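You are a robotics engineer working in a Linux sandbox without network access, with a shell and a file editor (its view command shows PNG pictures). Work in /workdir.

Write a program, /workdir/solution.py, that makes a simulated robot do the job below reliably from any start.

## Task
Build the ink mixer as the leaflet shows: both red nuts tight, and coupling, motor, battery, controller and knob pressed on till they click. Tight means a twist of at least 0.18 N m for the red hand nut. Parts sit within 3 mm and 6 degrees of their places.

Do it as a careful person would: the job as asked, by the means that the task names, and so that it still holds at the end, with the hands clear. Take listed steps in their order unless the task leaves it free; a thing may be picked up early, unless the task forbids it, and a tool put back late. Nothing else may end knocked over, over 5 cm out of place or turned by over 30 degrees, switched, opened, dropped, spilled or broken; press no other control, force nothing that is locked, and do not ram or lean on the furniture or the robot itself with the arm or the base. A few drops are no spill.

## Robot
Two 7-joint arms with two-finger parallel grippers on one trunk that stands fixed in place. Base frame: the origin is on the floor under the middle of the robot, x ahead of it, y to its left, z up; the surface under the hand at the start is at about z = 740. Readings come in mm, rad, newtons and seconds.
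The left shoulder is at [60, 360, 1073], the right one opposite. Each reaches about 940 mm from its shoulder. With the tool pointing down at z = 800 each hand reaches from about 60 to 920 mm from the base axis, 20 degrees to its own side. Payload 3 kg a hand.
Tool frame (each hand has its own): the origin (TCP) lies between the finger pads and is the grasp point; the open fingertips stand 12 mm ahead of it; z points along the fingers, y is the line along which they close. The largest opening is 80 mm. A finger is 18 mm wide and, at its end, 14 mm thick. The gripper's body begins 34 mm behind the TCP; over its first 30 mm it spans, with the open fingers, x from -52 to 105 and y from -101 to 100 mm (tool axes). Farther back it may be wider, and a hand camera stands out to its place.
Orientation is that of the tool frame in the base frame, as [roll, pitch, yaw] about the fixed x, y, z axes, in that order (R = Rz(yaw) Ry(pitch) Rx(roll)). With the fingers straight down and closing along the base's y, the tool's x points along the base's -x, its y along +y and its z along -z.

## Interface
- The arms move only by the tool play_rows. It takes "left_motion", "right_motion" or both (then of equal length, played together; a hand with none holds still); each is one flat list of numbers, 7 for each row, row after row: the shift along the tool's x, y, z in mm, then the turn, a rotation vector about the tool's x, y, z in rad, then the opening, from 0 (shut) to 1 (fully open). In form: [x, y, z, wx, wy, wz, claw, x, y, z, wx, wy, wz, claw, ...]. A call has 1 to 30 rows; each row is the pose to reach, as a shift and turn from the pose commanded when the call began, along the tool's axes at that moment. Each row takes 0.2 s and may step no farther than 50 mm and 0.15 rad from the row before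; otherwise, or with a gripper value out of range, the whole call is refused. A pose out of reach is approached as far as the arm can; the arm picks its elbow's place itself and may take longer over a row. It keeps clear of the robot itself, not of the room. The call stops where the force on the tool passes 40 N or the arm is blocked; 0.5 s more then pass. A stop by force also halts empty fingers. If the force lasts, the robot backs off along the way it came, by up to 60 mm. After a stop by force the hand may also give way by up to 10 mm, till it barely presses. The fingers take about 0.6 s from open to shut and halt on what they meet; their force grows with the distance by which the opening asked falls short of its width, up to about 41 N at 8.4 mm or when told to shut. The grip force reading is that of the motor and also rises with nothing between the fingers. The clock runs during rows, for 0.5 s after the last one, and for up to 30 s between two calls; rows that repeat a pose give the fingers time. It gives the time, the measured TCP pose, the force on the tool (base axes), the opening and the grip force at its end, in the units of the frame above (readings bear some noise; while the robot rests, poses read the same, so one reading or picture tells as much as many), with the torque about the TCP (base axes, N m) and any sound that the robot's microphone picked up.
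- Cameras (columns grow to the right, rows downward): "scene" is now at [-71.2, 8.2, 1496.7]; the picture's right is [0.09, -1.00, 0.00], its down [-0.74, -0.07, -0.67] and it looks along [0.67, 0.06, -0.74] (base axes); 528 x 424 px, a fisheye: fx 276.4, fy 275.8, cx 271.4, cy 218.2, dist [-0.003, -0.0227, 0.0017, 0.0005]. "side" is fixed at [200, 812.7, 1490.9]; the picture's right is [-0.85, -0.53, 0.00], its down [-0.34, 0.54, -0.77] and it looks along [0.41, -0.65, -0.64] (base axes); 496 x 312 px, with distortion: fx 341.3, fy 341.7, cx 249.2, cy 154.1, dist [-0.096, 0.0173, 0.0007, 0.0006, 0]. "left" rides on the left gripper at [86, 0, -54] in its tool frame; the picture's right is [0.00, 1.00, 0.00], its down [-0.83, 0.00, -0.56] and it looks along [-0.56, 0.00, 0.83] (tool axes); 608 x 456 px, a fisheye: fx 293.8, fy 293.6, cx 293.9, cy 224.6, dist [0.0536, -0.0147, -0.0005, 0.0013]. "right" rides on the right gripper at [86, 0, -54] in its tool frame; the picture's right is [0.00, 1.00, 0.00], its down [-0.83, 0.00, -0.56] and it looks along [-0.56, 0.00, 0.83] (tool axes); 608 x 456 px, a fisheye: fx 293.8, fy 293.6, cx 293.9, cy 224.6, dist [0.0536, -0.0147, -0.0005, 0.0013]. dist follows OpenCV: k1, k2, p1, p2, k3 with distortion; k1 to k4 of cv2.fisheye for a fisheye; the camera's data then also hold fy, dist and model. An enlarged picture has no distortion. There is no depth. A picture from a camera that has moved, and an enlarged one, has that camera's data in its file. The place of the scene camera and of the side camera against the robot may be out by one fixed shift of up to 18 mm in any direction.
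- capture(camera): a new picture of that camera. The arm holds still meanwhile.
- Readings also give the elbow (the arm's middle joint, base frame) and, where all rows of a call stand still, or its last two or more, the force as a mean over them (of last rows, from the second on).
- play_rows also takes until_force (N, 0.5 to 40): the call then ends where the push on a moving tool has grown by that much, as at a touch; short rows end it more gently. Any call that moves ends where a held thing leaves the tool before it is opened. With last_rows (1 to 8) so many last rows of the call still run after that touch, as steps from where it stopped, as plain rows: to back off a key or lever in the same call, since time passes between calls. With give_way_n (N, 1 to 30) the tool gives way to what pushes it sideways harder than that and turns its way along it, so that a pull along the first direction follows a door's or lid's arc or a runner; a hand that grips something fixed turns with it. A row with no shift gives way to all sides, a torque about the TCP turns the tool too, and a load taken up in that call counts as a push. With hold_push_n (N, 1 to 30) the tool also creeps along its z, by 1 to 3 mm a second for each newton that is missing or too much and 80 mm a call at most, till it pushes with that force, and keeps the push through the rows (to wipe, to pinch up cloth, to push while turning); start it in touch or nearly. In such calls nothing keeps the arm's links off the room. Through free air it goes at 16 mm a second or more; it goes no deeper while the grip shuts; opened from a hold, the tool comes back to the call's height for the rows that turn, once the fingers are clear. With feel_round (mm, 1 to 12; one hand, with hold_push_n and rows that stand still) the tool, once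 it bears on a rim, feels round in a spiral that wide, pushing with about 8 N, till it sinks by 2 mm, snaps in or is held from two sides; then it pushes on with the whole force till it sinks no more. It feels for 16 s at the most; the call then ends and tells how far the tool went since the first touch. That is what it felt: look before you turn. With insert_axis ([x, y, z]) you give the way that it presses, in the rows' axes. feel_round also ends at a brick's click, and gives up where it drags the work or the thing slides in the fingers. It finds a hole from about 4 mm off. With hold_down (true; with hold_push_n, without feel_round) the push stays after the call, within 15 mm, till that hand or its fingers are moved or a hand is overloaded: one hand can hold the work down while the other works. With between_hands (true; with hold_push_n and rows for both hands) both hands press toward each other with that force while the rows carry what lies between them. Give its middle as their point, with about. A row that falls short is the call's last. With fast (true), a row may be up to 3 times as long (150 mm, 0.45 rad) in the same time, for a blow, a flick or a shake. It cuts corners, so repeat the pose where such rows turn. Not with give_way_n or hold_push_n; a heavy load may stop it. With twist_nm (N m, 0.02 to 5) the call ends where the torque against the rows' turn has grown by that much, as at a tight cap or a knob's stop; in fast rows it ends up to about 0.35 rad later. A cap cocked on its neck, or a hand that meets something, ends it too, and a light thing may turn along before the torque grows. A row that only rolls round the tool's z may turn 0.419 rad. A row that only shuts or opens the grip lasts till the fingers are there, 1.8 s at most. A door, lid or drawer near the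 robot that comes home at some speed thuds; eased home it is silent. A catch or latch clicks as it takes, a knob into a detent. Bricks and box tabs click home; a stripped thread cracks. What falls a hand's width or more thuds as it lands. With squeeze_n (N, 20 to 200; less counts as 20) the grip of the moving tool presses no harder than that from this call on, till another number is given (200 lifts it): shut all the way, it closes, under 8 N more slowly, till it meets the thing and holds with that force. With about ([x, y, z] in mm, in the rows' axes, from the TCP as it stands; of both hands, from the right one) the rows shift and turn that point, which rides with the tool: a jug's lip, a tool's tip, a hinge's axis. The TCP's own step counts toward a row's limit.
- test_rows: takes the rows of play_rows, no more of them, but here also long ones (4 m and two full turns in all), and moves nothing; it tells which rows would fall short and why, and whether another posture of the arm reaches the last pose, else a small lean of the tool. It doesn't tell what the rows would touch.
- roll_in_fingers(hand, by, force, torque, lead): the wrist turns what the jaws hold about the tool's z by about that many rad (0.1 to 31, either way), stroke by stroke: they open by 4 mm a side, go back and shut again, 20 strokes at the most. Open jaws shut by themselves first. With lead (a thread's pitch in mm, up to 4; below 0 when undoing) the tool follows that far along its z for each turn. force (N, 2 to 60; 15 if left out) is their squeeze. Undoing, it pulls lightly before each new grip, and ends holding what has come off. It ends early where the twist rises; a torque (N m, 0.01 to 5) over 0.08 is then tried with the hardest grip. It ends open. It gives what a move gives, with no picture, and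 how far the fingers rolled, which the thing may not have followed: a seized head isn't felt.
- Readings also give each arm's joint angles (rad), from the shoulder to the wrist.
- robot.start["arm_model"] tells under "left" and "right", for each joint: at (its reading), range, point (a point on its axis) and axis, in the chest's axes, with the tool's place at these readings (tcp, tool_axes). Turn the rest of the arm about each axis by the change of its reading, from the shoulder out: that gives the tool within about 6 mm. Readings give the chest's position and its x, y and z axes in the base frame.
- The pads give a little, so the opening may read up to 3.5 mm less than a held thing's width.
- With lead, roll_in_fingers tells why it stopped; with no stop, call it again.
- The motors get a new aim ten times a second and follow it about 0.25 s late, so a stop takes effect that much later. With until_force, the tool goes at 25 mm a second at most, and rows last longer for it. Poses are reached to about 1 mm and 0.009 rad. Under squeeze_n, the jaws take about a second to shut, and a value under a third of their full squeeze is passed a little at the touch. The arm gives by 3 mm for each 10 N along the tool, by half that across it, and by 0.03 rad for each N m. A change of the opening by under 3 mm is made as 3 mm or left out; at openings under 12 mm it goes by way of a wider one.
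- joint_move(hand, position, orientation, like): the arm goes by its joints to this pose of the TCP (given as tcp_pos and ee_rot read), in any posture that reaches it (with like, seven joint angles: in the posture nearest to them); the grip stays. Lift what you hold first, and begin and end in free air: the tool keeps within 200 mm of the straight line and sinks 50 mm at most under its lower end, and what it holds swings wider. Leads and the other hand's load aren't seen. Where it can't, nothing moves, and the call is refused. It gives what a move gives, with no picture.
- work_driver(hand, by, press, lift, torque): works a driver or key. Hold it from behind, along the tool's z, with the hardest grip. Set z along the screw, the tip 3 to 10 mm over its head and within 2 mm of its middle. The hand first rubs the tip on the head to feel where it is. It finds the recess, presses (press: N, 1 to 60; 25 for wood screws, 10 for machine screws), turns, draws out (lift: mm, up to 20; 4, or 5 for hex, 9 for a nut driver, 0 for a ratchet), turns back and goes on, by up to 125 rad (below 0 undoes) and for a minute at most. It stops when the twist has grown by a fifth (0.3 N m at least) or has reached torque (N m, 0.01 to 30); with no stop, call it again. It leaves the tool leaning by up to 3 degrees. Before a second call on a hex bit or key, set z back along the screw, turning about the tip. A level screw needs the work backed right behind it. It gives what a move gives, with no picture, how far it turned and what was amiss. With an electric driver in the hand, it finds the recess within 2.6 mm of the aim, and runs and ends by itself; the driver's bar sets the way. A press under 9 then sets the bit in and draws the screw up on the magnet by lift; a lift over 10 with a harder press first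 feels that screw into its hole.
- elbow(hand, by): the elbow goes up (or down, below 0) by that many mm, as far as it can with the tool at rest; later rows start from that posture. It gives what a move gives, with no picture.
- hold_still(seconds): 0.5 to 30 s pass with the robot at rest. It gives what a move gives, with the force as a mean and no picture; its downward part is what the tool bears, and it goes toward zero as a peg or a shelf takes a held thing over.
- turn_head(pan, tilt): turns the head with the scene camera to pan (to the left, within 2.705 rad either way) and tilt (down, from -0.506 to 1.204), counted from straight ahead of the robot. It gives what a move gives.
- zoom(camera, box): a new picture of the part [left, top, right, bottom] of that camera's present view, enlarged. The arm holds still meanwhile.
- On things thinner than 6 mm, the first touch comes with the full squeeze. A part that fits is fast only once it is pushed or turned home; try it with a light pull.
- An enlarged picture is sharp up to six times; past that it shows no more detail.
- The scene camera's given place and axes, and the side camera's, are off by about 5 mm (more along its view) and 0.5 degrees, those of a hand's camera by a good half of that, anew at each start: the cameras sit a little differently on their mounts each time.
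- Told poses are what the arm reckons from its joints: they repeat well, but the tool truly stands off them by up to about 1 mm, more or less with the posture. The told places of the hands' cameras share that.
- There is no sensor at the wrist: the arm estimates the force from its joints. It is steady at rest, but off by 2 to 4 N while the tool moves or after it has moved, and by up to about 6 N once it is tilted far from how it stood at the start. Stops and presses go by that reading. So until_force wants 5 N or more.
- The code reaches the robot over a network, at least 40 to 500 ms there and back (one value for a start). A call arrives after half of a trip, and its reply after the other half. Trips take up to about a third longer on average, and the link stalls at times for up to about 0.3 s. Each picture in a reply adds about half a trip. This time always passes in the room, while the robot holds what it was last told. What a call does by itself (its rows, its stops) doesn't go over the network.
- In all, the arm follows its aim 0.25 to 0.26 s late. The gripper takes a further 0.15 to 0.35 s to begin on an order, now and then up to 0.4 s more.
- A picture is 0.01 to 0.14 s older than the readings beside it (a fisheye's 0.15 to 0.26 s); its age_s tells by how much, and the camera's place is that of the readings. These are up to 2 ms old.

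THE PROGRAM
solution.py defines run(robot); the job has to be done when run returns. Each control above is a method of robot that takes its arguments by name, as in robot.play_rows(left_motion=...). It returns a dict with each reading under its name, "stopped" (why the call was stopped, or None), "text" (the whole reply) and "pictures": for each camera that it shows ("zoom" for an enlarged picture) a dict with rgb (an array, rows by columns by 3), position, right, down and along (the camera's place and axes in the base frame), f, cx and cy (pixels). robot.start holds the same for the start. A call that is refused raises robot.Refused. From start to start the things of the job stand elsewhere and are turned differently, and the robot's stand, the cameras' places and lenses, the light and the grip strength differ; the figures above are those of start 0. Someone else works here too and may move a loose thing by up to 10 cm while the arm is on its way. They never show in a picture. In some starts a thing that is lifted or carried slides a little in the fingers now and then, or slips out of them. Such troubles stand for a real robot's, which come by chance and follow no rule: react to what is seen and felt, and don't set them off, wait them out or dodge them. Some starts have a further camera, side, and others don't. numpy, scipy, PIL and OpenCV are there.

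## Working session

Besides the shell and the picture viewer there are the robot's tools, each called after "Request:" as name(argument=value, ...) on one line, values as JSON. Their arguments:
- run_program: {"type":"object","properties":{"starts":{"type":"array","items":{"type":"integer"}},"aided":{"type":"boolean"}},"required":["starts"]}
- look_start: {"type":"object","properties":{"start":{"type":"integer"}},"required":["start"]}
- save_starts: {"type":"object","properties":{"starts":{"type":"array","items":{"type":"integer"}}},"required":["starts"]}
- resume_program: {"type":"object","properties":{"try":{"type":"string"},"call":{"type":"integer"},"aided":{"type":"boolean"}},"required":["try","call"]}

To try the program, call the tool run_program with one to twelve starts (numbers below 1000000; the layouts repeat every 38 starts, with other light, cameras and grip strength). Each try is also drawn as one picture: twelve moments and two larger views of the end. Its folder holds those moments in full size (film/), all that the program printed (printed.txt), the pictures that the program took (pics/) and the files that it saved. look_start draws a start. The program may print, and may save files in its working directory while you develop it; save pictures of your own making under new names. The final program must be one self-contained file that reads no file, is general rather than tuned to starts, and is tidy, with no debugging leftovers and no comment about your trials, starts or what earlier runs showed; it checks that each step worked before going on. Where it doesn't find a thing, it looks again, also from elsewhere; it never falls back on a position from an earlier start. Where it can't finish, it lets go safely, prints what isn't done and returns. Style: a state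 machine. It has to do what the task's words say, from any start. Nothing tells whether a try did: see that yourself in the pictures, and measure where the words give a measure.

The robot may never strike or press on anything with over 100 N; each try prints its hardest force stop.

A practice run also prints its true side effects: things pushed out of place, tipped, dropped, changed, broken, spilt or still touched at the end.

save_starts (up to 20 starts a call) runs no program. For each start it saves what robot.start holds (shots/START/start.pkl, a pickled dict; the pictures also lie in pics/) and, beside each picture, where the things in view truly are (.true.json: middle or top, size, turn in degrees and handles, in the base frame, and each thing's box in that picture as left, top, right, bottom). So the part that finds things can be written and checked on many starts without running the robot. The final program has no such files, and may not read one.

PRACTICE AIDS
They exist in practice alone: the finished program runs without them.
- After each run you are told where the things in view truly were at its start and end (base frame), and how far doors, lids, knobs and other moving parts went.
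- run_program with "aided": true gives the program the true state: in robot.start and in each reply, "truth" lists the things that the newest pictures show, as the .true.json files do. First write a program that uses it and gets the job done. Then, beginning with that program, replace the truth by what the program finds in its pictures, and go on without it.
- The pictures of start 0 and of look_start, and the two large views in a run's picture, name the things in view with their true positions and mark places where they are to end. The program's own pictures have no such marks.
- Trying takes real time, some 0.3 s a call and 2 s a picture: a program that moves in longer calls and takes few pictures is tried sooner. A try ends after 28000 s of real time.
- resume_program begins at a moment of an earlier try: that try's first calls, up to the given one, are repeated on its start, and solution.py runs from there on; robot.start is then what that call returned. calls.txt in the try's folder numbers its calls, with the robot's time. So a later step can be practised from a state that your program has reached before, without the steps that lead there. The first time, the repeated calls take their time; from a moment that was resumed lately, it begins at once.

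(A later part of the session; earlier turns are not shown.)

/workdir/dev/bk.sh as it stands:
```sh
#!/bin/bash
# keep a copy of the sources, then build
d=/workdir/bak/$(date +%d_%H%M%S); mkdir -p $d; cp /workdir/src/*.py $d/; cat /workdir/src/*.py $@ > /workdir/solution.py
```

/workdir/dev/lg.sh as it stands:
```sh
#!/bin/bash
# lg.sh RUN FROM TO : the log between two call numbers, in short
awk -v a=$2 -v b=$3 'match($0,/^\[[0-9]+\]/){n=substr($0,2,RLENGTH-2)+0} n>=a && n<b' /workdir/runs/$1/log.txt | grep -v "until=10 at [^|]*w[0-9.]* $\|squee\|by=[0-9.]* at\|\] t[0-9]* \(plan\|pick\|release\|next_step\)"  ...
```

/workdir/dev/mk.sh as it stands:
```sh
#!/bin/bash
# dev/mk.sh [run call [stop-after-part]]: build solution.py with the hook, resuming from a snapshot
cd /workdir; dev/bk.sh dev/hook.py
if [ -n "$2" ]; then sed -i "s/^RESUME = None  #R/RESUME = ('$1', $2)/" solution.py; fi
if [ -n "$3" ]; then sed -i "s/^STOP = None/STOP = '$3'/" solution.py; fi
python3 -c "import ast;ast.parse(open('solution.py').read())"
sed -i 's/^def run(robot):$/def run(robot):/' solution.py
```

Request:
run_program(starts=[200,201,202,203,204,205])

```text
start 200: the program ran to its end; ended at 1595 s after 525 calls; force stops 0; side effects: none; picture: runs/038_start200/film.png
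truly, at the start (base frame, mm): mixer stand middle [720.0, 129.0, 801.0], turned 172.0 degrees; mixing beaker middle [837.0, 588.0, 779.0], turned 133.0 degrees; stirring paddle middle [801.0, 448.0, 806.0], turned -46.0 degrees; splash lid middle [733.0, 286.0, 756.0], turned -14.0 degrees; spacer tube middle [668.0, 486.0, 792.0], turned -89.0 degrees; spacer tube middle [691.0, 560.0, 792.0], turned 5.0 degrees; mixer bridge middle [797.0, -180.0, 756.0], turned -90.0 degrees; shaft bush middle [749.0, 530.0, 756.0], turned -45.0 degrees; red hand nut middle [560.0, -84.0, 757.0], turned -158.0 degrees; red hand nut middle [570.0, -250.0, 757.0], turned -98.0 degrees; drive coupling middle [590.0, 465.0, 757.0], turned 51.0 degrees; mixer motor middle [606.0, 352.0, 772.0], turned -30.0 degrees; battery pack middle [763.0, -317.0, 763.0], turned -62.0 degrees; speed controller middle [684.0, -61.0, 763.0], turned 44.0 degrees; speed knob middle [627.0, -324.0, 757.0], turned 18.0 degrees; mixer parts board middle [730.0, 415.0, 752.0], turned -90.0 degrees
truly, at the end (base frame, mm): mixer stand middle [567.0, 108.0, 801.0], turned 162.0 degrees; mixing beaker middle [578.0, 105.0, 789.0], turned 130.0 degrees; stirring paddle middle [577.0, 105.0, 816.0], turned -46.0 degrees; splash lid middle [577.0, 106.0, 826.0], turned -17.0 degrees; spacer tube middle [639.0, 85.0, 798.0], turned -92.0 degrees; spacer tube middle [496.0, 130.0, 798.0], turned 2.0 degrees; mixer bridge middle [568.0, 108.0, 850.0], turned 162.0 degrees; shaft bush middle [577.0, 105.0, 852.0], turned -45.0 degrees; red hand nut middle [639.0, 85.0, 861.0], turned -152.0 degrees; red hand nut middle [496.0, 131.0, 861.0], turned -95.0 degrees; drive coupling middle [577.0, 105.0, 872.0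], turned 58.0 degrees; mixer motor middle [577.0, 105.0, 894.0], turned -63.0 degrees; battery pack middle [560.0, 51.0, 872.0], turned -17.0 degrees; speed controller middle [594.0, 158.0, 868.0], turned -18.0 degrees; speed knob middle [594.0, 158.0, 883.0], turned 15.0 degrees; yellow t-shirt middle [474.0, -583.0, 772.0], its own corners (two of the hem, then the upper outer ends) [[470.0, -504.0, 741.0], [478.0, -576.0, 741.0], [376.0, -632.0, 741.0], [551.0, -528.0, 741.0]], the middle of its top edge [452.0, -667.0, 745.0], 21% lying open

start 201: the program ran to its end; ended at 1532 s after 503 calls; force stops 0; side effects: none; picture: runs/038_start201/film.png
truly, at the start (base frame, mm): mixer stand middle [698.0, 73.0, 801.0], turned -148.0 degrees; mixing beaker middle [641.0, 540.0, 779.0], turned -51.0 degrees; stirring paddle middle [748.0, 339.0, 806.0], turned -179.0 degrees; splash lid middle [656.0, 317.0, 756.0], turned 44.0 degrees; spacer tube middle [714.0, 435.0, 792.0], turned -9.0 degrees; spacer tube middle [611.0, 387.0, 792.0], turned -180.0 degrees; mixer bridge middle [755.0, -200.0, 756.0], turned -90.0 degrees; shaft bush middle [573.0, 513.0, 756.0], turned 7.0 degrees; red hand nut middle [499.0, -37.0, 749.0], turned 79.0 degrees; red hand nut middle [517.0, -403.0, 754.0], turned 5.0 degrees; drive coupling middle [556.0, 449.0, 757.0], turned -177.0 degrees; mixer motor middle [522.0, 275.0, 772.0], turned -25.0 degrees; battery pack middle [587.0, -105.0, 763.0], turned 58.0 degrees; speed controller middle [634.0, -229.0, 763.0], turned -40.0 degrees; speed knob middle [608.0, -341.0, 757.0], turned 127.0 degrees; mixer parts board middle [680.0, 365.0, 752.0], turned -90.0 degrees
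truly, at the end (base frame, mm): mixer stand middle [635.0, 74.0, 801.0], turned -151.0 degrees; mixing beaker middle [644.0, 79.0, 789.0], turned -67.0 degrees; stirring paddle middle [643.0, 80.0, 816.0], turned 179.0 degrees; splash lid middle [644.0, 79.0, 826.0], turned 43.0 degrees; spacer tube middle [569.0, 38.0, 798.0], turned -10.0 degrees; spacer tube middle [700.0, 111.0, 798.0], turned 179.0 degrees; mixer bridge middle [634.0, 74.0, 850.0], turned -151.0 degrees; shaft bush middle [643.0, 79.0, 852.0], turned 6.0 degrees; red hand nut middle [700.0, 111.0, 861.0], turned 13.0 degrees; red hand nut middle [569.0, 38.0, 861.0], turned -106.0 degrees; drive coupling middle [643.0, 80.0, 872.0], turned 179.0 degrees; mixer motor middle [643.0, 79.0, 894.0], turned 80.0 degrees; battery pack middle [670.0, 30.0, 872.0], turned -151.0 degrees; speed controller middle [616.0, 128.0, 868.0], turned 29.0 degrees; speed knob middle [616.0, 128.0, 883.0], turned 121.0 degrees; yellow t-shirt middle [424.0, -633.0, 772.0], its own corners (two of the hem, then the upper outer ends) [[420.0, -554.0, 741.0], [428.0, -626.0, 741.0], [326.0, -682.0, 741.0], [501.0, -578.0, 741.0]], the middle of its top edge [402.0, -717.0, 745.0], 21% lying open

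start 202: the program ran to its end; ended at 2085 s after 596 calls; force stops 1, the hardest at 40 N; side effects: none; picture: runs/038_start202/film.png
truly, at the start (base frame, mm): mixer stand middle [627.0, 37.0, 801.0], turned 10.0 degrees; mixing beaker middle [570.0, 387.0, 783.0], turned -45.0 degrees; stirring paddle middle [755.0, 324.0, 806.0], turned 19.0 degrees; splash lid middle [827.0, 559.0, 748.0], turned 45.0 degrees; spacer tube middle [718.0, 492.0, 792.0], turned -22.0 degrees; spacer tube middle [616.0, 507.0, 792.0], turned 90.0 degrees; mixer bridge middle [755.0, -200.0, 756.0], turned -90.0 degrees; shaft bush middle [677.0, 371.0, 756.0], turned -11.0 degrees; red hand nut middle [535.0, -94.0, 757.0], turned -56.0 degrees; red hand nut middle [629.0, -430.0, 749.0], turned 88.0 degrees; drive coupling middle [499.0, 436.0, 754.0], turned 62.0 degrees; mixer motor middle [525.0, 240.0, 772.0], turned -120.0 degrees; battery pack middle [716.0, -332.0, 763.0], turned 23.0 degrees; speed controller middle [550.0, -158.0, 763.0], turned 89.0 degrees; speed knob middle [554.0, -370.0, 757.0], turned -91.0 degrees; mixer parts board middle [680.0, -225.0, 744.0], turned -90.0 degrees
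truly, at the end (base frame, mm): mixer stand middle [596.0, 51.0, 801.0], turned 1.0 degrees; mixing beaker middle [587.0, 50.0, 789.0], turned -59.0 degrees; stirring paddle middle [586.0, 51.0, 816.0], turned 16.0 degrees; splash lid middle [587.0, 51.0, 826.0], turned -44.0 degrees; spacer tube middle [671.0, 53.0, 798.0], turned -20.0 degrees; spacer tube middle [521.0, 50.0, 798.0], turned 91.0 degrees; mixer bridge middle [597.0, 51.0, 850.0], turned 1.0 degrees; shaft bush middle [587.0, 51.0, 852.0], turned -14.0 degrees; red hand nut middle [521.0, 49.0, 861.0], turned -139.0 degrees; red hand nut middle [671.0, 53.0, 861.0], turned 90.0 degrees; drive coupling middle [586.0, 51.0, 872.0], turned 61.0 degrees; mixer motor middle [587.0, 51.0, 894.0], turned 60.0 degrees; battery pack middle [586.0, 107.0, 872.0], turned 1.0 degrees; speed controller middle [588.0, -5.0, 868.0], turned -178.0 degrees; speed knob middle [588.0, -5.0, 883.0], turned -89.0 degrees; yellow t-shirt middle [425.0, -633.0, 772.0], its own corners (two of the hem, then the upper outer ends) [[420.0, -554.0, 741.0], [429.0, -626.0, 741.0], [326.0, -682.0, 741.0], [501.0, -578.0, 741.0]], the middle of its top edge [402.0, -717.0, 745.0], 21% lying open

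start 203: the program ran to its end; ended at 1695 s after 585 calls; force stops 1, the hardest at 45 N; side effects: none; picture: runs/038_start203/film.png
truly, at the start (base frame, mm): mixer stand middle [649.0, 89.0, 801.0], turned 177.0 degrees; mixing beaker middle [581.0, 444.0, 783.0], turned 179.0 degrees; stirring paddle middle [610.0, 685.0, 757.0], turned 98.0 degrees; splash lid middle [796.0, 337.0, 756.0], turned -95.0 degrees; spacer tube middle [788.0, 556.0, 792.0], turned 172.0 degrees; spacer tube middle [739.0, 541.0, 792.0], turned 174.0 degrees; mixer bridge middle [828.0, -204.0, 756.0], turned 92.0 degrees; shaft bush middle [598.0, 511.0, 756.0], turned -116.0 degrees; red hand nut middle [528.0, -26.0, 757.0], turned 134.0 degrees; red hand nut middle [457.0, -160.0, 749.0], turned 64.0 degrees; drive coupling middle [519.0, 577.0, 749.0], turned -177.0 degrees; mixer motor middle [589.0, 290.0, 772.0], turned -44.0 degrees; battery pack middle [672.0, -314.0, 763.0], turned 70.0 degrees; speed controller middle [621.0, -69.0, 763.0], turned 65.0 degrees; speed knob middle [432.0, -228.0, 749.0], turned -43.0 degrees; mixer parts board middle [680.0, -175.0, 744.0], turned -90.0 degrees
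truly, at the end (base frame, mm): mixer stand middle [534.0, 124.0, 801.0], turned -179.0 degrees; mixing beaker middle [544.0, 124.0, 789.0], turned 106.0 degrees; stirring paddle middle [544.0, 124.0, 816.0], turned -88.0 degrees; splash lid middle [544.0, 124.0, 826.0], turned -94.0 degrees; spacer tube middle [459.0, 123.0, 798.0], turned 173.0 degrees; spacer tube middle [609.0, 126.0, 798.0], turned 160.0 degrees; mixer bridge middle [533.0, 124.0, 850.0], turned -179.0 degrees; shaft bush middle [544.0, 124.0, 852.0], turned -115.0 degrees; red hand nut middle [459.0, 122.0, 861.0], turned 108.0 degrees; red hand nut middle [609.0, 126.0, 861.0], turned 43.0 degrees; drive coupling middle [544.0, 124.0, 872.0], turned 136.0 degrees; mixer motor middle [543.0, 124.0, 894.0], turned -64.0 degrees; battery pack middle [545.0, 68.0, 872.0], turned -180.0 degrees; speed controller middle [542.0, 180.0, 868.0], turned -179.0 degrees; speed knob middle [542.0, 180.0, 883.0], turned -42.0 degrees; yellow t-shirt middle [424.0, -583.0, 772.0], its own corners (two of the hem, then the upper outer ends) [[420.0, -504.0, 741.0], [428.0, -576.0, 741.0], [326.0, -632.0, 741.0], [501.0, -528.0, 741.0]], the middle of its top edge [402.0, -667.0, 745.0], 21% lying open

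start 204: the program ran to its end; ended at 1911 s after 615 calls; force stops 1, the hardest at 40 N; side effects: none; picture: runs/038_start204/film.png
truly, at the start (base frame, mm): mixer stand middle [710.0, 79.0, 801.0], turned -94.0 degrees; mixing beaker middle [863.0, 424.0, 783.0], turned 0.0 degrees; stirring paddle middle [778.0, 634.0, 757.0], turned -3.0 degrees; splash lid middle [909.0, 347.0, 756.0], turned -1.0 degrees; spacer tube middle [765.0, 408.0, 792.0], turned 168.0 degrees; spacer tube middle [750.0, 360.0, 792.0], turned 118.0 degrees; mixer bridge middle [849.0, -207.0, 756.0], turned -92.0 degrees; shaft bush middle [670.0, 455.0, 756.0], turned -90.0 degrees; red hand nut middle [649.0, -147.0, 757.0], turned -117.0 degrees; red hand nut middle [621.0, -329.0, 757.0], turned -109.0 degrees; drive coupling middle [662.0, 539.0, 752.0], turned 173.0 degrees; mixer motor middle [708.0, 291.0, 772.0], turned -134.0 degrees; battery pack middle [774.0, -341.0, 763.0], turned 18.0 degrees; speed controller middle [716.0, -107.0, 763.0], turned 13.0 degrees; speed knob middle [673.0, -281.0, 757.0], turned 81.0 degrees; mixer parts board middle [773.0, -229.0, 744.0], turned -92.0 degrees
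truly, at the end (base frame, mm): mixer stand middle [595.0, 66.0, 801.0], turned -94.0 degrees; mixing beaker middle [596.0, 75.0, 789.0], turned -34.0 degrees; stirring paddle middle [598.0, 75.0, 816.0], turned 42.0 degrees; splash lid middle [597.0, 75.0, 826.0], turned 26.0 degrees; spacer tube middle [590.0, -9.0, 798.0], turned 164.0 degrees; spacer tube middle [601.0, 140.0, 798.0], turned 114.0 degrees; mixer bridge middle [596.0, 66.0, 850.0], turned -94.0 degrees; shaft bush middle [597.0, 75.0, 852.0], turned -109.0 degrees; red hand nut middle [601.0, 141.0, 861.0], turned -112.0 degrees; red hand nut middle [590.0, -9.0, 861.0], turned -113.0 degrees; drive coupling middle [598.0, 75.0, 872.0], turned 86.0 degrees; mixer motor middle [597.0, 76.0, 894.0], turned -123.0 degrees; battery pack middle [652.0, 72.0, 872.0], turned 85.0 degrees; speed controller middle [541.0, 80.0, 868.0], turned -94.0 degrees; speed knob middle [541.0, 80.0, 883.0], turned 145.0 degrees; yellow t-shirt middle [525.0, -633.0, 772.0], its own corners (two of the hem, then the upper outer ends) [[520.0, -554.0, 741.0], [529.0, -626.0, 741.0], [426.0, -682.0, 741.0], [601.0, -578.0, 741.0]], the middle of its top edge [502.0, -717.0, 745.0], 21% lying open

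start 205: the program ran to its end; ended at 1711 s after 570 calls; force stops 0; side effects: none; picture: runs/038_start205/film.png
truly, at the start (base frame, mm): mixer stand middle [720.0, 163.0, 801.0], turned 79.0 degrees; mixing beaker middle [797.0, 570.0, 783.0], turned -33.0 degrees; stirring paddle middle [665.0, 728.0, 757.0], turned -91.0 degrees; splash lid middle [749.0, 368.0, 756.0], turned -162.0 degrees; spacer tube middle [719.0, 607.0, 792.0], turned -168.0 degrees; spacer tube middle [838.0, 443.0, 792.0], turned -141.0 degrees; mixer bridge middle [805.0, -100.0, 756.0], turned -90.0 degrees; shaft bush middle [646.0, 554.0, 756.0], turned 145.0 degrees; red hand nut middle [577.0, -48.0, 757.0], turned 106.0 degrees; red hand nut middle [609.0, -176.0, 757.0], turned 34.0 degrees; drive coupling middle [578.0, 550.0, 757.0], turned -104.0 degrees; mixer motor middle [645.0, 324.0, 772.0], turned 13.0 degrees; battery pack middle [744.0, -268.0, 763.0], turned 65.0 degrees; speed controller middle [632.0, -17.0, 763.0], turned 100.0 degrees; speed knob middle [615.0, -254.0, 757.0], turned 72.0 degrees; mixer parts board middle [730.0, -125.0, 744.0], turned -90.0 degrees
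truly, at the end (base frame, mm): mixer stand middle [537.0, 165.0, 801.0], turned 70.0 degrees; mixing beaker middle [534.0, 155.0, 789.0], turned -39.0 degrees; stirring paddle middle [534.0, 156.0, 816.0], turned 155.0 degrees; splash lid middle [534.0, 155.0, 826.0], turned -171.0 degrees; spacer tube middle [564.0, 235.0, 798.0], turned -175.0 degrees; spacer tube middle [511.0, 95.0, 798.0], turned -133.0 degrees; mixer bridge middle [537.0, 165.0, 850.0], turned 70.0 degrees; shaft bush middle [534.0, 155.0, 852.0], turned 155.0 degrees; red hand nut middle [563.0, 235.0, 861.0], turned 117.0 degrees; red hand nut middle [511.0, 95.0, 861.0], turned -4.0 degrees; drive coupling middle [534.0, 156.0, 872.0], turned -111.0 degrees; mixer motor middle [534.0, 156.0, 894.0], turned -51.0 degrees; battery pack middle [481.0, 176.0, 872.0], turned 69.0 degrees; speed controller middle [586.0, 136.0, 868.0], turned -110.0 degrees; speed knob middle [586.0, 136.0, 883.0], turned 67.0 degrees; yellow t-shirt middle [474.0, -533.0, 772.0], its own corners (two of the hem, then the upper outer ends) [[470.0, -454.0, 741.0], [478.0, -526.0, 741.0], [376.0, -582.0, 741.0], [551.0, -478.0, 741.0]], the middle of its top edge [452.0, -617.0, 745.0], 21% lying open
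```

```bash
cd /workdir && md5sum solution.py bak/final_v2.py; for s in 200 201 202 203 204 205; do echo "== $s printed: $(wc -c < runs/038_start$s/printed.txt) bytes"; ls runs/038_start$s | tr '\n' ' '; echo; awk '{ $1="";$2="";$3=""; print}' runs/038_start$s/calls.txt | sort | uniq -c | sort -rn | head -12; done
```

```text
6d7b9b10ba1094e674d6c41f09e10a75  solution.py
6d7b9b10ba1094e674d6c41f09e10a75  bak/final_v2.py
== 200 printed: 0 bytes
calls.txt film film.png pics printed.txt solution.py 
    384    play_rows
    116    zoom
     16    capture
      6    roll_in_fingers
      3    elbow
== 201 printed: 0 bytes
calls.txt film film.png pics printed.txt solution.py 
    368    play_rows
    112    zoom
     12    capture
      6    roll_in_fingers
      4    elbow
      1    joint_move
== 202 printed: 0 bytes
calls.txt film film.png pics printed.txt solution.py 
    420    play_rows
    126    zoom
     32    capture
     13    roll_in_fingers
      4    elbow
      1    joint_move
== 203 printed: 0 bytes
calls.txt film film.png pics printed.txt solution.py 
    429    play_rows
    126    zoom
     20    capture
      6    roll_in_fingers
      2    joint_move
      2    elbow
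== 204 printed: 0 bytes
calls.txt film film.png pics printed.txt solution.py 
    450    play_rows
    128    zoom
     24    capture
      7    elbow
      6    roll_in_fingers
== 205 printed: 0 bytes
calls.txt film film.png pics printed.txt solution.py 
    417    play_rows
    122    zoom
     16    capture
      9    roll_in_fingers
      6    elbow
```

View /workdir/runs/038_start202/film.png

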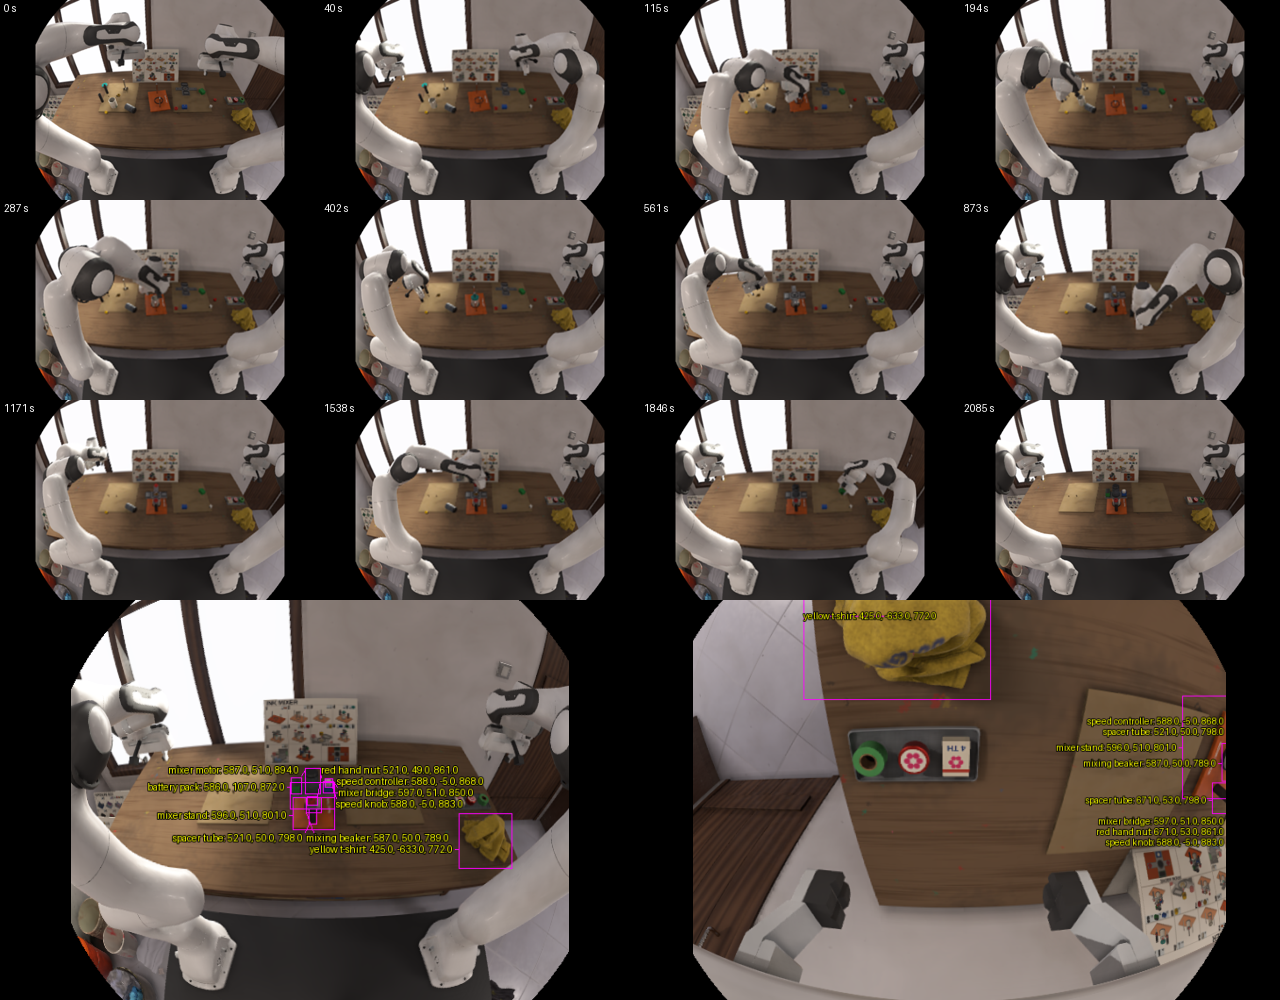

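```bash
cd /workdir && dev/mk.sh && grep -n "^RESUME\|^STOP" solution.py; grep -h -i "force on the tool passed\|too high\|overload\|passes 40\|blocked" runs/03*/log.txt | cut -c1-260 | head; dev/lg.sh 034_start148 27 70 300 | head -20
```

```text
2222:RESUME = None  #R
2331:STOP = None
     #578 l  at [637.3, 157.5, 940.0] F[1.0, 0.0, 4.0] w79.7 row 3 (left hand): the force on the tool passed its limit at 57 N (the readings are from after the stop)
     #56 l  at [541.9, 155.8, 772.3] F[-0.0, -0.0, -0.0] w26.3 row 4 (left hand): the force on the tool passed its limit at 40 N (the readings are from after the stop)
     #67 l  at [611.9, 16.5, 772.9] F[3.0, 0.0, 1.0] w28.4 row 5 (left hand): the force on the tool passed its limit at 40 N (the readings are from after the stop)
     #68 l  at [671.5, 66.3, 767.6] F[-1.0, 0.0, 2.0] w25.7 row 4 (left hand): the force on the tool passed its limit at 40 N (the readings are from after the stop)
[27] t68 clear_lane 
[27] t68 locate nut
recognise [29, 31] [645.9, -30.1, 741.3] L0.0 sh0.68 ev79 sc0.50 rival [646.3, -30.1, 765.3] L178.1 sh0.45 ev18 sc0.33
STAGE left w28 z18 tilt -0->0 lean 0->0 to [540.0, 430.0]
[40] t134 set_down nut
measure_hold [43] True sh0.80 d[-0.9, 0.7, 0.8] rot[1.0, -1.0, -0.0]
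#44 l until=8 at [538.7, 430.2, 763.5] F[0.0, 1.0, 1.0] w27.6 
#45 l until=5 at [538.9, 429.9, 758.0] F[1.0, 1.0, 1.0] w27.6 row 6: TOUCH
[47] t148 clear_lane 
[47] t148 draw_stand 
track_mixer [50] True sh0.80 d[1.0, 0.2, -0.1] rot[-0.0, 1.0, 0.0]
#68 l  at [671.5, 66.3, 767.6] F[-1.0, 0.0, 2.0] w25.7 row 4: the force on the tool passed its limit at 40 N (the readings are from after the stop)
track_mixer [71] True sh0.79 d[3.3, 0.2, 0.0] rot[0.0, -0.0, -16.0]
```

Request:
run_program(starts=[202,203,204])

```text
start 202: the program ran to its end; ended at 1485 s after 505 calls; force stops 0; side effects: none; picture: runs/039_start202/film.png
truly, at the start (base frame, mm): mixer stand middle [627.0, 37.0, 801.0], turned 10.0 degrees; mixing beaker middle [570.0, 387.0, 783.0], turned -45.0 degrees; stirring paddle middle [755.0, 324.0, 806.0], turned 19.0 degrees; splash lid middle [827.0, 559.0, 748.0], turned 45.0 degrees; spacer tube middle [718.0, 492.0, 792.0], turned -22.0 degrees; spacer tube middle [616.0, 507.0, 792.0], turned 90.0 degrees; mixer bridge middle [755.0, -200.0, 756.0], turned -90.0 degrees; shaft bush middle [677.0, 371.0, 756.0], turned -11.0 degrees; red hand nut middle [535.0, -94.0, 757.0], turned -56.0 degrees; red hand nut middle [629.0, -430.0, 749.0], turned 88.0 degrees; drive coupling middle [499.0, 436.0, 754.0], turned 62.0 degrees; mixer motor middle [525.0, 240.0, 772.0], turned -120.0 degrees; battery pack middle [716.0, -332.0, 763.0], turned 23.0 degrees; speed controller middle [550.0, -158.0, 763.0], turned 89.0 degrees; speed knob middle [554.0, -370.0, 757.0], turned -91.0 degrees; mixer parts board middle [680.0, -225.0, 744.0], turned -90.0 degrees
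truly, at the end (base frame, mm): mixer stand middle [590.0, 61.0, 801.0], turned 8.0 degrees; mixing beaker middle [580.0, 60.0, 789.0], turned -52.0 degrees; stirring paddle middle [580.0, 59.0, 816.0], turned 23.0 degrees; splash lid middle [581.0, 60.0, 826.0], turned -23.0 degrees; spacer tube middle [664.0, 71.0, 798.0], turned -30.0 degrees; spacer tube middle [516.0, 51.0, 798.0], turned 84.0 degrees; mixer bridge middle [590.0, 62.0, 850.0], turned 8.0 degrees; shaft bush middle [580.0, 59.0, 852.0], turned -7.0 degrees; red hand nut middle [516.0, 51.0, 861.0], turned -123.0 degrees; red hand nut middle [664.0, 72.0, 861.0], turned 110.0 degrees; drive coupling middle [580.0, 59.0, 872.0], turned 53.0 degrees; mixer motor middle [580.0, 60.0, 894.0], turned 143.0 degrees; battery pack middle [573.0, 116.0, 872.0], turned 8.0 degrees; speed controller middle [588.0, 5.0, 868.0], turned -172.0 degrees; speed knob middle [588.0, 5.0, 883.0], turned -98.0 degrees; yellow t-shirt middle [425.0, -633.0, 772.0], its own corners (two of the hem, then the upper outer ends) [[420.0, -554.0, 741.0], [429.0, -626.0, 741.0], [326.0, -682.0, 741.0], [501.0, -578.0, 741.0]], the middle of its top edge [402.0, -717.0, 745.0], 21% lying open

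start 203: the program ran to its end; ended at 1529 s after 506 calls; force stops 0; side effects: none; picture: runs/039_start203/film.png
truly, at the start (base frame, mm): mixer stand middle [649.0, 89.0, 801.0], turned 177.0 degrees; mixing beaker middle [581.0, 444.0, 783.0], turned 179.0 degrees; stirring paddle middle [610.0, 685.0, 757.0], turned 98.0 degrees; splash lid middle [796.0, 337.0, 756.0], turned -95.0 degrees; spacer tube middle [788.0, 556.0, 792.0], turned 172.0 degrees; spacer tube middle [739.0, 541.0, 792.0], turned 174.0 degrees; mixer bridge middle [828.0, -204.0, 756.0], turned 92.0 degrees; shaft bush middle [598.0, 511.0, 756.0], turned -116.0 degrees; red hand nut middle [528.0, -26.0, 757.0], turned 134.0 degrees; red hand nut middle [457.0, -160.0, 749.0], turned 64.0 degrees; drive coupling middle [519.0, 577.0, 749.0], turned -177.0 degrees; mixer motor middle [589.0, 290.0, 772.0], turned -44.0 degrees; battery pack middle [672.0, -314.0, 763.0], turned 70.0 degrees; speed controller middle [621.0, -69.0, 763.0], turned 65.0 degrees; speed knob middle [432.0, -228.0, 749.0], turned -43.0 degrees; mixer parts board middle [680.0, -175.0, 744.0], turned -90.0 degrees
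truly, at the end (base frame, mm): mixer stand middle [533.0, 124.0, 801.0], turned -178.0 degrees; mixing beaker middle [543.0, 124.0, 789.0], turned -178.0 degrees; stirring paddle middle [544.0, 124.0, 816.0], turned -56.0 degrees; splash lid middle [543.0, 125.0, 826.0], turned -93.0 degrees; spacer tube middle [458.0, 121.0, 798.0], turned 174.0 degrees; spacer tube middle [608.0, 127.0, 798.0], turned 176.0 degrees; mixer bridge middle [533.0, 124.0, 850.0], turned -178.0 degrees; shaft bush middle [543.0, 124.0, 852.0], turned -116.0 degrees; red hand nut middle [458.0, 121.0, 861.0], turned 104.0 degrees; red hand nut middle [608.0, 127.0, 861.0], turned 40.0 degrees; drive coupling middle [544.0, 124.0, 872.0], turned -178.0 degrees; mixer motor middle [543.0, 124.0, 894.0], turned 67.0 degrees; battery pack middle [545.0, 68.0, 872.0], turned -178.0 degrees; speed controller middle [541.0, 180.0, 868.0], turned -178.0 degrees; speed knob middle [541.0, 180.0, 883.0], turned -40.0 degrees; yellow t-shirt middle [424.0, -583.0, 772.0], its own corners (two of the hem, then the upper outer ends) [[420.0, -504.0, 741.0], [428.0, -576.0, 741.0], [326.0, -632.0, 741.0], [501.0, -528.0, 741.0]], the middle of its top edge [402.0, -667.0, 745.0], 21% lying open

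start 204: the program ran to its end; ended at 1907 s after 613 calls; force stops 1, the hardest at 40 N; side effects: none; picture: runs/039_start204/film.png
truly, at the start (base frame, mm): mixer stand middle [710.0, 79.0, 801.0], turned -94.0 degrees; mixing beaker middle [863.0, 424.0, 783.0], turned 0.0 degrees; stirring paddle middle [778.0, 634.0, 757.0], turned -3.0 degrees; splash lid middle [909.0, 347.0, 756.0], turned -1.0 degrees; spacer tube middle [765.0, 408.0, 792.0], turned 168.0 degrees; spacer tube middle [750.0, 360.0, 792.0], turned 118.0 degrees; mixer bridge middle [849.0, -207.0, 756.0], turned -92.0 degrees; shaft bush middle [670.0, 455.0, 756.0], turned -90.0 degrees; red hand nut middle [649.0, -147.0, 757.0], turned -117.0 degrees; red hand nut middle [621.0, -329.0, 757.0], turned -109.0 degrees; drive coupling middle [662.0, 539.0, 752.0], turned 173.0 degrees; mixer motor middle [708.0, 291.0, 772.0], turned -134.0 degrees; battery pack middle [774.0, -341.0, 763.0], turned 18.0 degrees; speed controller middle [716.0, -107.0, 763.0], turned 13.0 degrees; speed knob middle [673.0, -281.0, 757.0], turned 81.0 degrees; mixer parts board middle [773.0, -229.0, 744.0], turned -92.0 degrees
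truly, at the end (base frame, mm): mixer stand middle [597.0, 68.0, 801.0], turned -95.0 degrees; mixing beaker middle [599.0, 77.0, 789.0], turned -35.0 degrees; stirring paddle middle [599.0, 79.0, 816.0], turned 101.0 degrees; splash lid middle [598.0, 77.0, 826.0], turned -5.0 degrees; spacer tube middle [591.0, -6.0, 798.0], turned 163.0 degrees; spacer tube middle [604.0, 144.0, 798.0], turned 115.0 degrees; mixer bridge middle [598.0, 68.0, 850.0], turned -95.0 degrees; shaft bush middle [599.0, 78.0, 852.0], turned -93.0 degrees; red hand nut middle [604.0, 143.0, 861.0], turned -111.0 degrees; red hand nut middle [591.0, -6.0, 861.0], turned -164.0 degrees; drive coupling middle [599.0, 79.0, 872.0], turned 85.0 degrees; mixer motor middle [599.0, 78.0, 894.0], turned -125.0 degrees; battery pack middle [655.0, 73.0, 872.0], turned 85.0 degrees; speed controller middle [543.0, 83.0, 868.0], turned -95.0 degrees; speed knob middle [543.0, 83.0, 883.0], turned 95.0 degrees; yellow t-shirt middle [525.0, -633.0, 772.0], its own corners (two of the hem, then the upper outer ends) [[520.0, -554.0, 741.0], [529.0, -626.0, 741.0], [426.0, -682.0, 741.0], [601.0, -578.0, 741.0]], the middle of its top edge [502.0, -717.0, 745.0], 21% lying open
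```

```bash
cd /workdir && cp bak/final_v2.py solution.py; python3 dev/sum.py 039; grep -B8 -A8 "passed its limit" runs/039_start204/log.txt | cut -c1-230; grep -c "passed its limit" runs/0[2-3]*/log.txt | grep -v ":0"; for r in 038_start202 038_start203 038_start204; do echo == $r; sed -n 27,110p runs/$r/calls.txt | awk '{printf "%s:%s:%s ", $1, $2, substr($4,1,4)}'; echo; done
```

```text
039_start202 t1477 DRAW_STAND@28 beak@62 padd@96 lid@117 spac@143 brid@188 bush@213 nut@240 f S f coup@321 moto@344 S UNTWIST batt@391 S cont@436 knob@467 UNTWIST FINISH@503 
039_start203 t1524 DRAW_STAND@27 beak@70 padd@101 S lid@141 spac@164 brid@210 slid2/69 bush@234 nut@257 UNTWIST f f coup@319 f moto@344 S batt@387 S f cont@435 knob@468 UNTWIST FINISH@505 
039_start204 t1902 DRAW_STAND@27 FORCE beak@69 padd@100 S SLIP short355 PUT_BACK@114 DROPPED@114 SEARCH@114 S lid@162 slid3/13 spac@188 brid@235 bush@260 nut@283 f SLIP heard:thud short172 PUT_BACK@332 DROPPED@332 SEARCH@332 f coup@367 S moto@409 SEARCH@414 S batt@466 S SLIP short488 PUT_BACK@502 DROPPED@502 SEARCH@502 UNTWIST f cont@544 knob@576 FINISH@612 
     read_survey [3, 5, 7, 9, 11, 13, 16, 18, 20, 22, 24, 27] True
     found bea(863,425 L0) pad(777,634 L100) lid(909,348 L2) spa(750,361 L0) spa(764,409 L0) bri(849,-206 L0) bus(669,456 L3) nut(649,-147 L1) nut(620,-329 L0) cou(662,538 L84) mot(708,292 L91) bat(774,-341 L90) con(716,-107 L1) k
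     mounts [([0.6, -1.0, -2.7], [0.0, 6.0, -1.0]), ([-1.7, 1.4, -2.3], [2.0, 0.0, 0.0])] stand [709.7, 79.1, 740.0]
[27] t65 next_step 
[27] t65 clear_lane 
[27] t65 draw_stand 
     track_mixer [31] True sh0.77 d[0.5, 0.9, 0.1] rot[-1.0, 2.0, 2.0]
     #33 l until=10 at [710.9, 90.7, 768.0] F[0.0, -0.0, 0.0] w13.6 
     #48 l  at [593.4, 75.6, 767.8] F[-0.0, 0.0, 0.0] w13.6 row 1 (left hand): the force on the tool passed its limit at 40 N (the readings are from after the stop)
     track_mixer [50] True sh0.77 d[0.1, 0.2, 0.0] rot[-0.0, -0.0, -23.0]
[50] t139 tune_cameras 
     tune [54, 56, 59] True sh0.68 d[-0.6, -1.0, -0.0]
     tune [64, 66, 69] True sh0.74 d[0.0, 0.7, 0.0]
     mounts [([0.2, -1.2, -2.8], [0.0, 6.0, -1.0]), ([-2.4, 1.2, -2.4], [3.0, 1.0, 1.0])] stand [597.7, 69.4, 740.2]
[69] t199 next_step 
[69] t199 locate beaker
     recognise [72, 75] [862.3, 425.3, 748.1] L0.1 sh0.76 ev251 sc0.53 rival [862.6, 425.0, 819.5] L179.4 sh0.83 ev211 sc0.62
runs/022_start2/log.txt:2
runs/023_start39/log.txt:2
runs/023_start52/log.txt:1
runs/024_start51/log.txt:1
runs/024_start55/log.txt:2
runs/024_start60/log.txt:1
runs/024_start63/log.txt:1
runs/024_start75/log.txt:2
runs/025_start83/log.txt:1
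runs/025_start91/log.txt:1
runs/026_start122/log.txt:3
runs/026_start130/log.txt:1
runs/030_start123/log.txt:1
runs/031_start137/log.txt:1
runs/031_start141/log.txt:1
runs/034_start148/log.txt:1
runs/039_start204/log.txt:1
== 038_start202
27:58.1:capt 28:93.7:play 29:95.0:play 30:101.7:play 31:103.2:play 32:103.3:zoom 33:105.5:play 34:107.7:play 35:108.8:play 36:114.6:play 37:116.0:play 38:117.6:play 39:119.1:play 40:120.7:play 41:121.9:play 42:123.8:play 43:123.9:zoom 44:130.1:play 45:135.8:play 46:137.2:play 47:137.2:zoom 48:142.6:play 49:142.7:zoom 50:149.5:play 51:152.4:play 52:152.5:zoom 53:159.2:play 54:160.2:play 55:165.1:play 56:166.5:play 57:166.6:zoom 58:171.9:play 59:172.0:zoom 60:178.8:play 61:181.0:play 62:181.1:zoom 63:185.6:play 64:187.5:play 65:187.6:zoom 66:193.7:play 67:193.7:zoom 68:200.3:play 69:200.3:capt 70:206.4:play 71:206.4:capt 72:213.3:play 73:216.1:play 74:216.1:capt 75:223.0:play 76:223.9:play 77:224.0:capt 78:231.3:play 79:231.4:zoom 80:237.4:play 81:237.5:zoom 82:244.7:play 83:246.9:play 84:247.0:zoom 85:254.0:play 86:254.1:zoom 87:259.3:play 88:260.5:play 89:260.6:zoom 90:262.3:play 91:263.6:play 92:265.4:play 93:266.6:play 94:270.0:play 95:270.2:zoom 96:271.8:play 97:273.2:play 98:273.3:zoom 99:275.4:play 100:276.6:play 101:277.9:play 102:279.1:play 103:281.2:play 104:281.3:zoom 105:286.9:play 106:288.3:play 107:288.4:zoom 108:292.1:play 109:292.1:zoom 110:298.1:play 
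== 038_start203
27:57.8:capt 28:93.4:play 29:98.5:play 30:100.0:play 31:100.1:zoom 32:102.4:play 33:104.6:play 34:106.0:play 35:107.3:play 36:108.7:play 37:110.1:play 38:111.5:play 39:112.9:play 40:114.2:play 41:115.6:play 42:117.0:play 43:118.4:play 44:120.0:play 45:121.5:play 46:123.1:play 47:124.7:play 48:125.8:play 49:127.7:play 50:127.8:zoom 51:132.4:play 52:137.6:play 53:138.9:play 54:139.0:zoom 55:144.4:play 56:144.6:zoom 57:151.4:play 58:153.5:play 59:153.6:zoom 60:160.4:play 61:162.0:play 62:167.5:play 63:168.9:play 64:169.0:zoom 65:174.3:play 66:174.4:zoom 67:181.2:play 68:183.4:play 69:183.5:zoom 70:188.6:play 71:190.6:play 72:190.7:zoom 73:196.7:play 74:196.8:zoom 75:204.1:play 76:206.3:play 77:206.4:zoom 78:213.4:play 79:213.5:zoom 80:217.0:play 81:218.6:play 82:218.7:zoom 83:220.4:play 84:221.7:play 85:223.6:play 86:224.8:play 87:226.3:play 88:227.8:play 89:229.2:play 90:230.4:play 91:232.1:play 92:232.2:capt 93:237.6:play 94:237.7:capt 95:244.6:play 96:246.8:play 97:246.9:capt 98:253.5:play 99:253.6:capt 100:261.5:play 101:261.6:zoom 102:268.2:play 103:268.3:zoom 104:275.5:play 105:278.2:play 106:278.3:zoom 107:285.3:play 108:285.4:zoom 109:291.1:play 110:292.5:play 
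== 038_start204
27:65.0:capt 28:101.0:play 29:102.3:play 30:107.6:play 31:109.4:play 32:109.6:zoom 33:112.2:play 34:114.6:play 35:115.9:play 36:117.5:play 37:119.1:play 38:120.8:play 39:122.4:play 40:124.0:play 41:125.7:play 42:127.3:play 43:128.8:play 44:130.4:play 45:132.0:play 46:133.7:play 47:135.4:play 48:137.2:play 49:138.6:play 50:140.7:play 51:141.1:zoom 52:146.1:play 53:151.1:play 54:153.8:play 55:154.1:zoom 56:159.8:play 57:160.1:zoom 58:167.2:play 59:169.6:play 60:169.8:zoom 61:176.9:play 62:178.8:play 63:184.2:play 64:185.8:play 65:186.1:zoom 66:191.8:play 67:192.1:zoom 68:199.4:play 69:201.8:play 70:202.1:zoom 71:206.0:play 72:208.2:play 73:208.6:zoom 74:215.7:play 75:216.9:play 76:217.2:zoom 77:222.0:play 78:222.3:zoom 79:228.4:play 80:228.7:zoom 81:234.5:play 82:234.8:zoom 83:236.9:play 84:238.4:play 85:240.5:play 86:241.9:play 87:246.6:play 88:248.4:play 89:248.7:zoom 90:250.7:play 91:252.6:play 92:252.8:zoom 93:255.2:play 94:256.8:play 95:258.2:play 96:259.7:play 97:261.8:play 98:262.1:zoom 99:266.8:play 100:268.4:play 101:268.7:zoom 102:275.9:play 103:276.9:play 104:279.3:play 105:279.6:zoom 106:286.5:play 107:286.8:zoom 108:294.9:play 109:296.5:play 110:296.8:zoom 
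```

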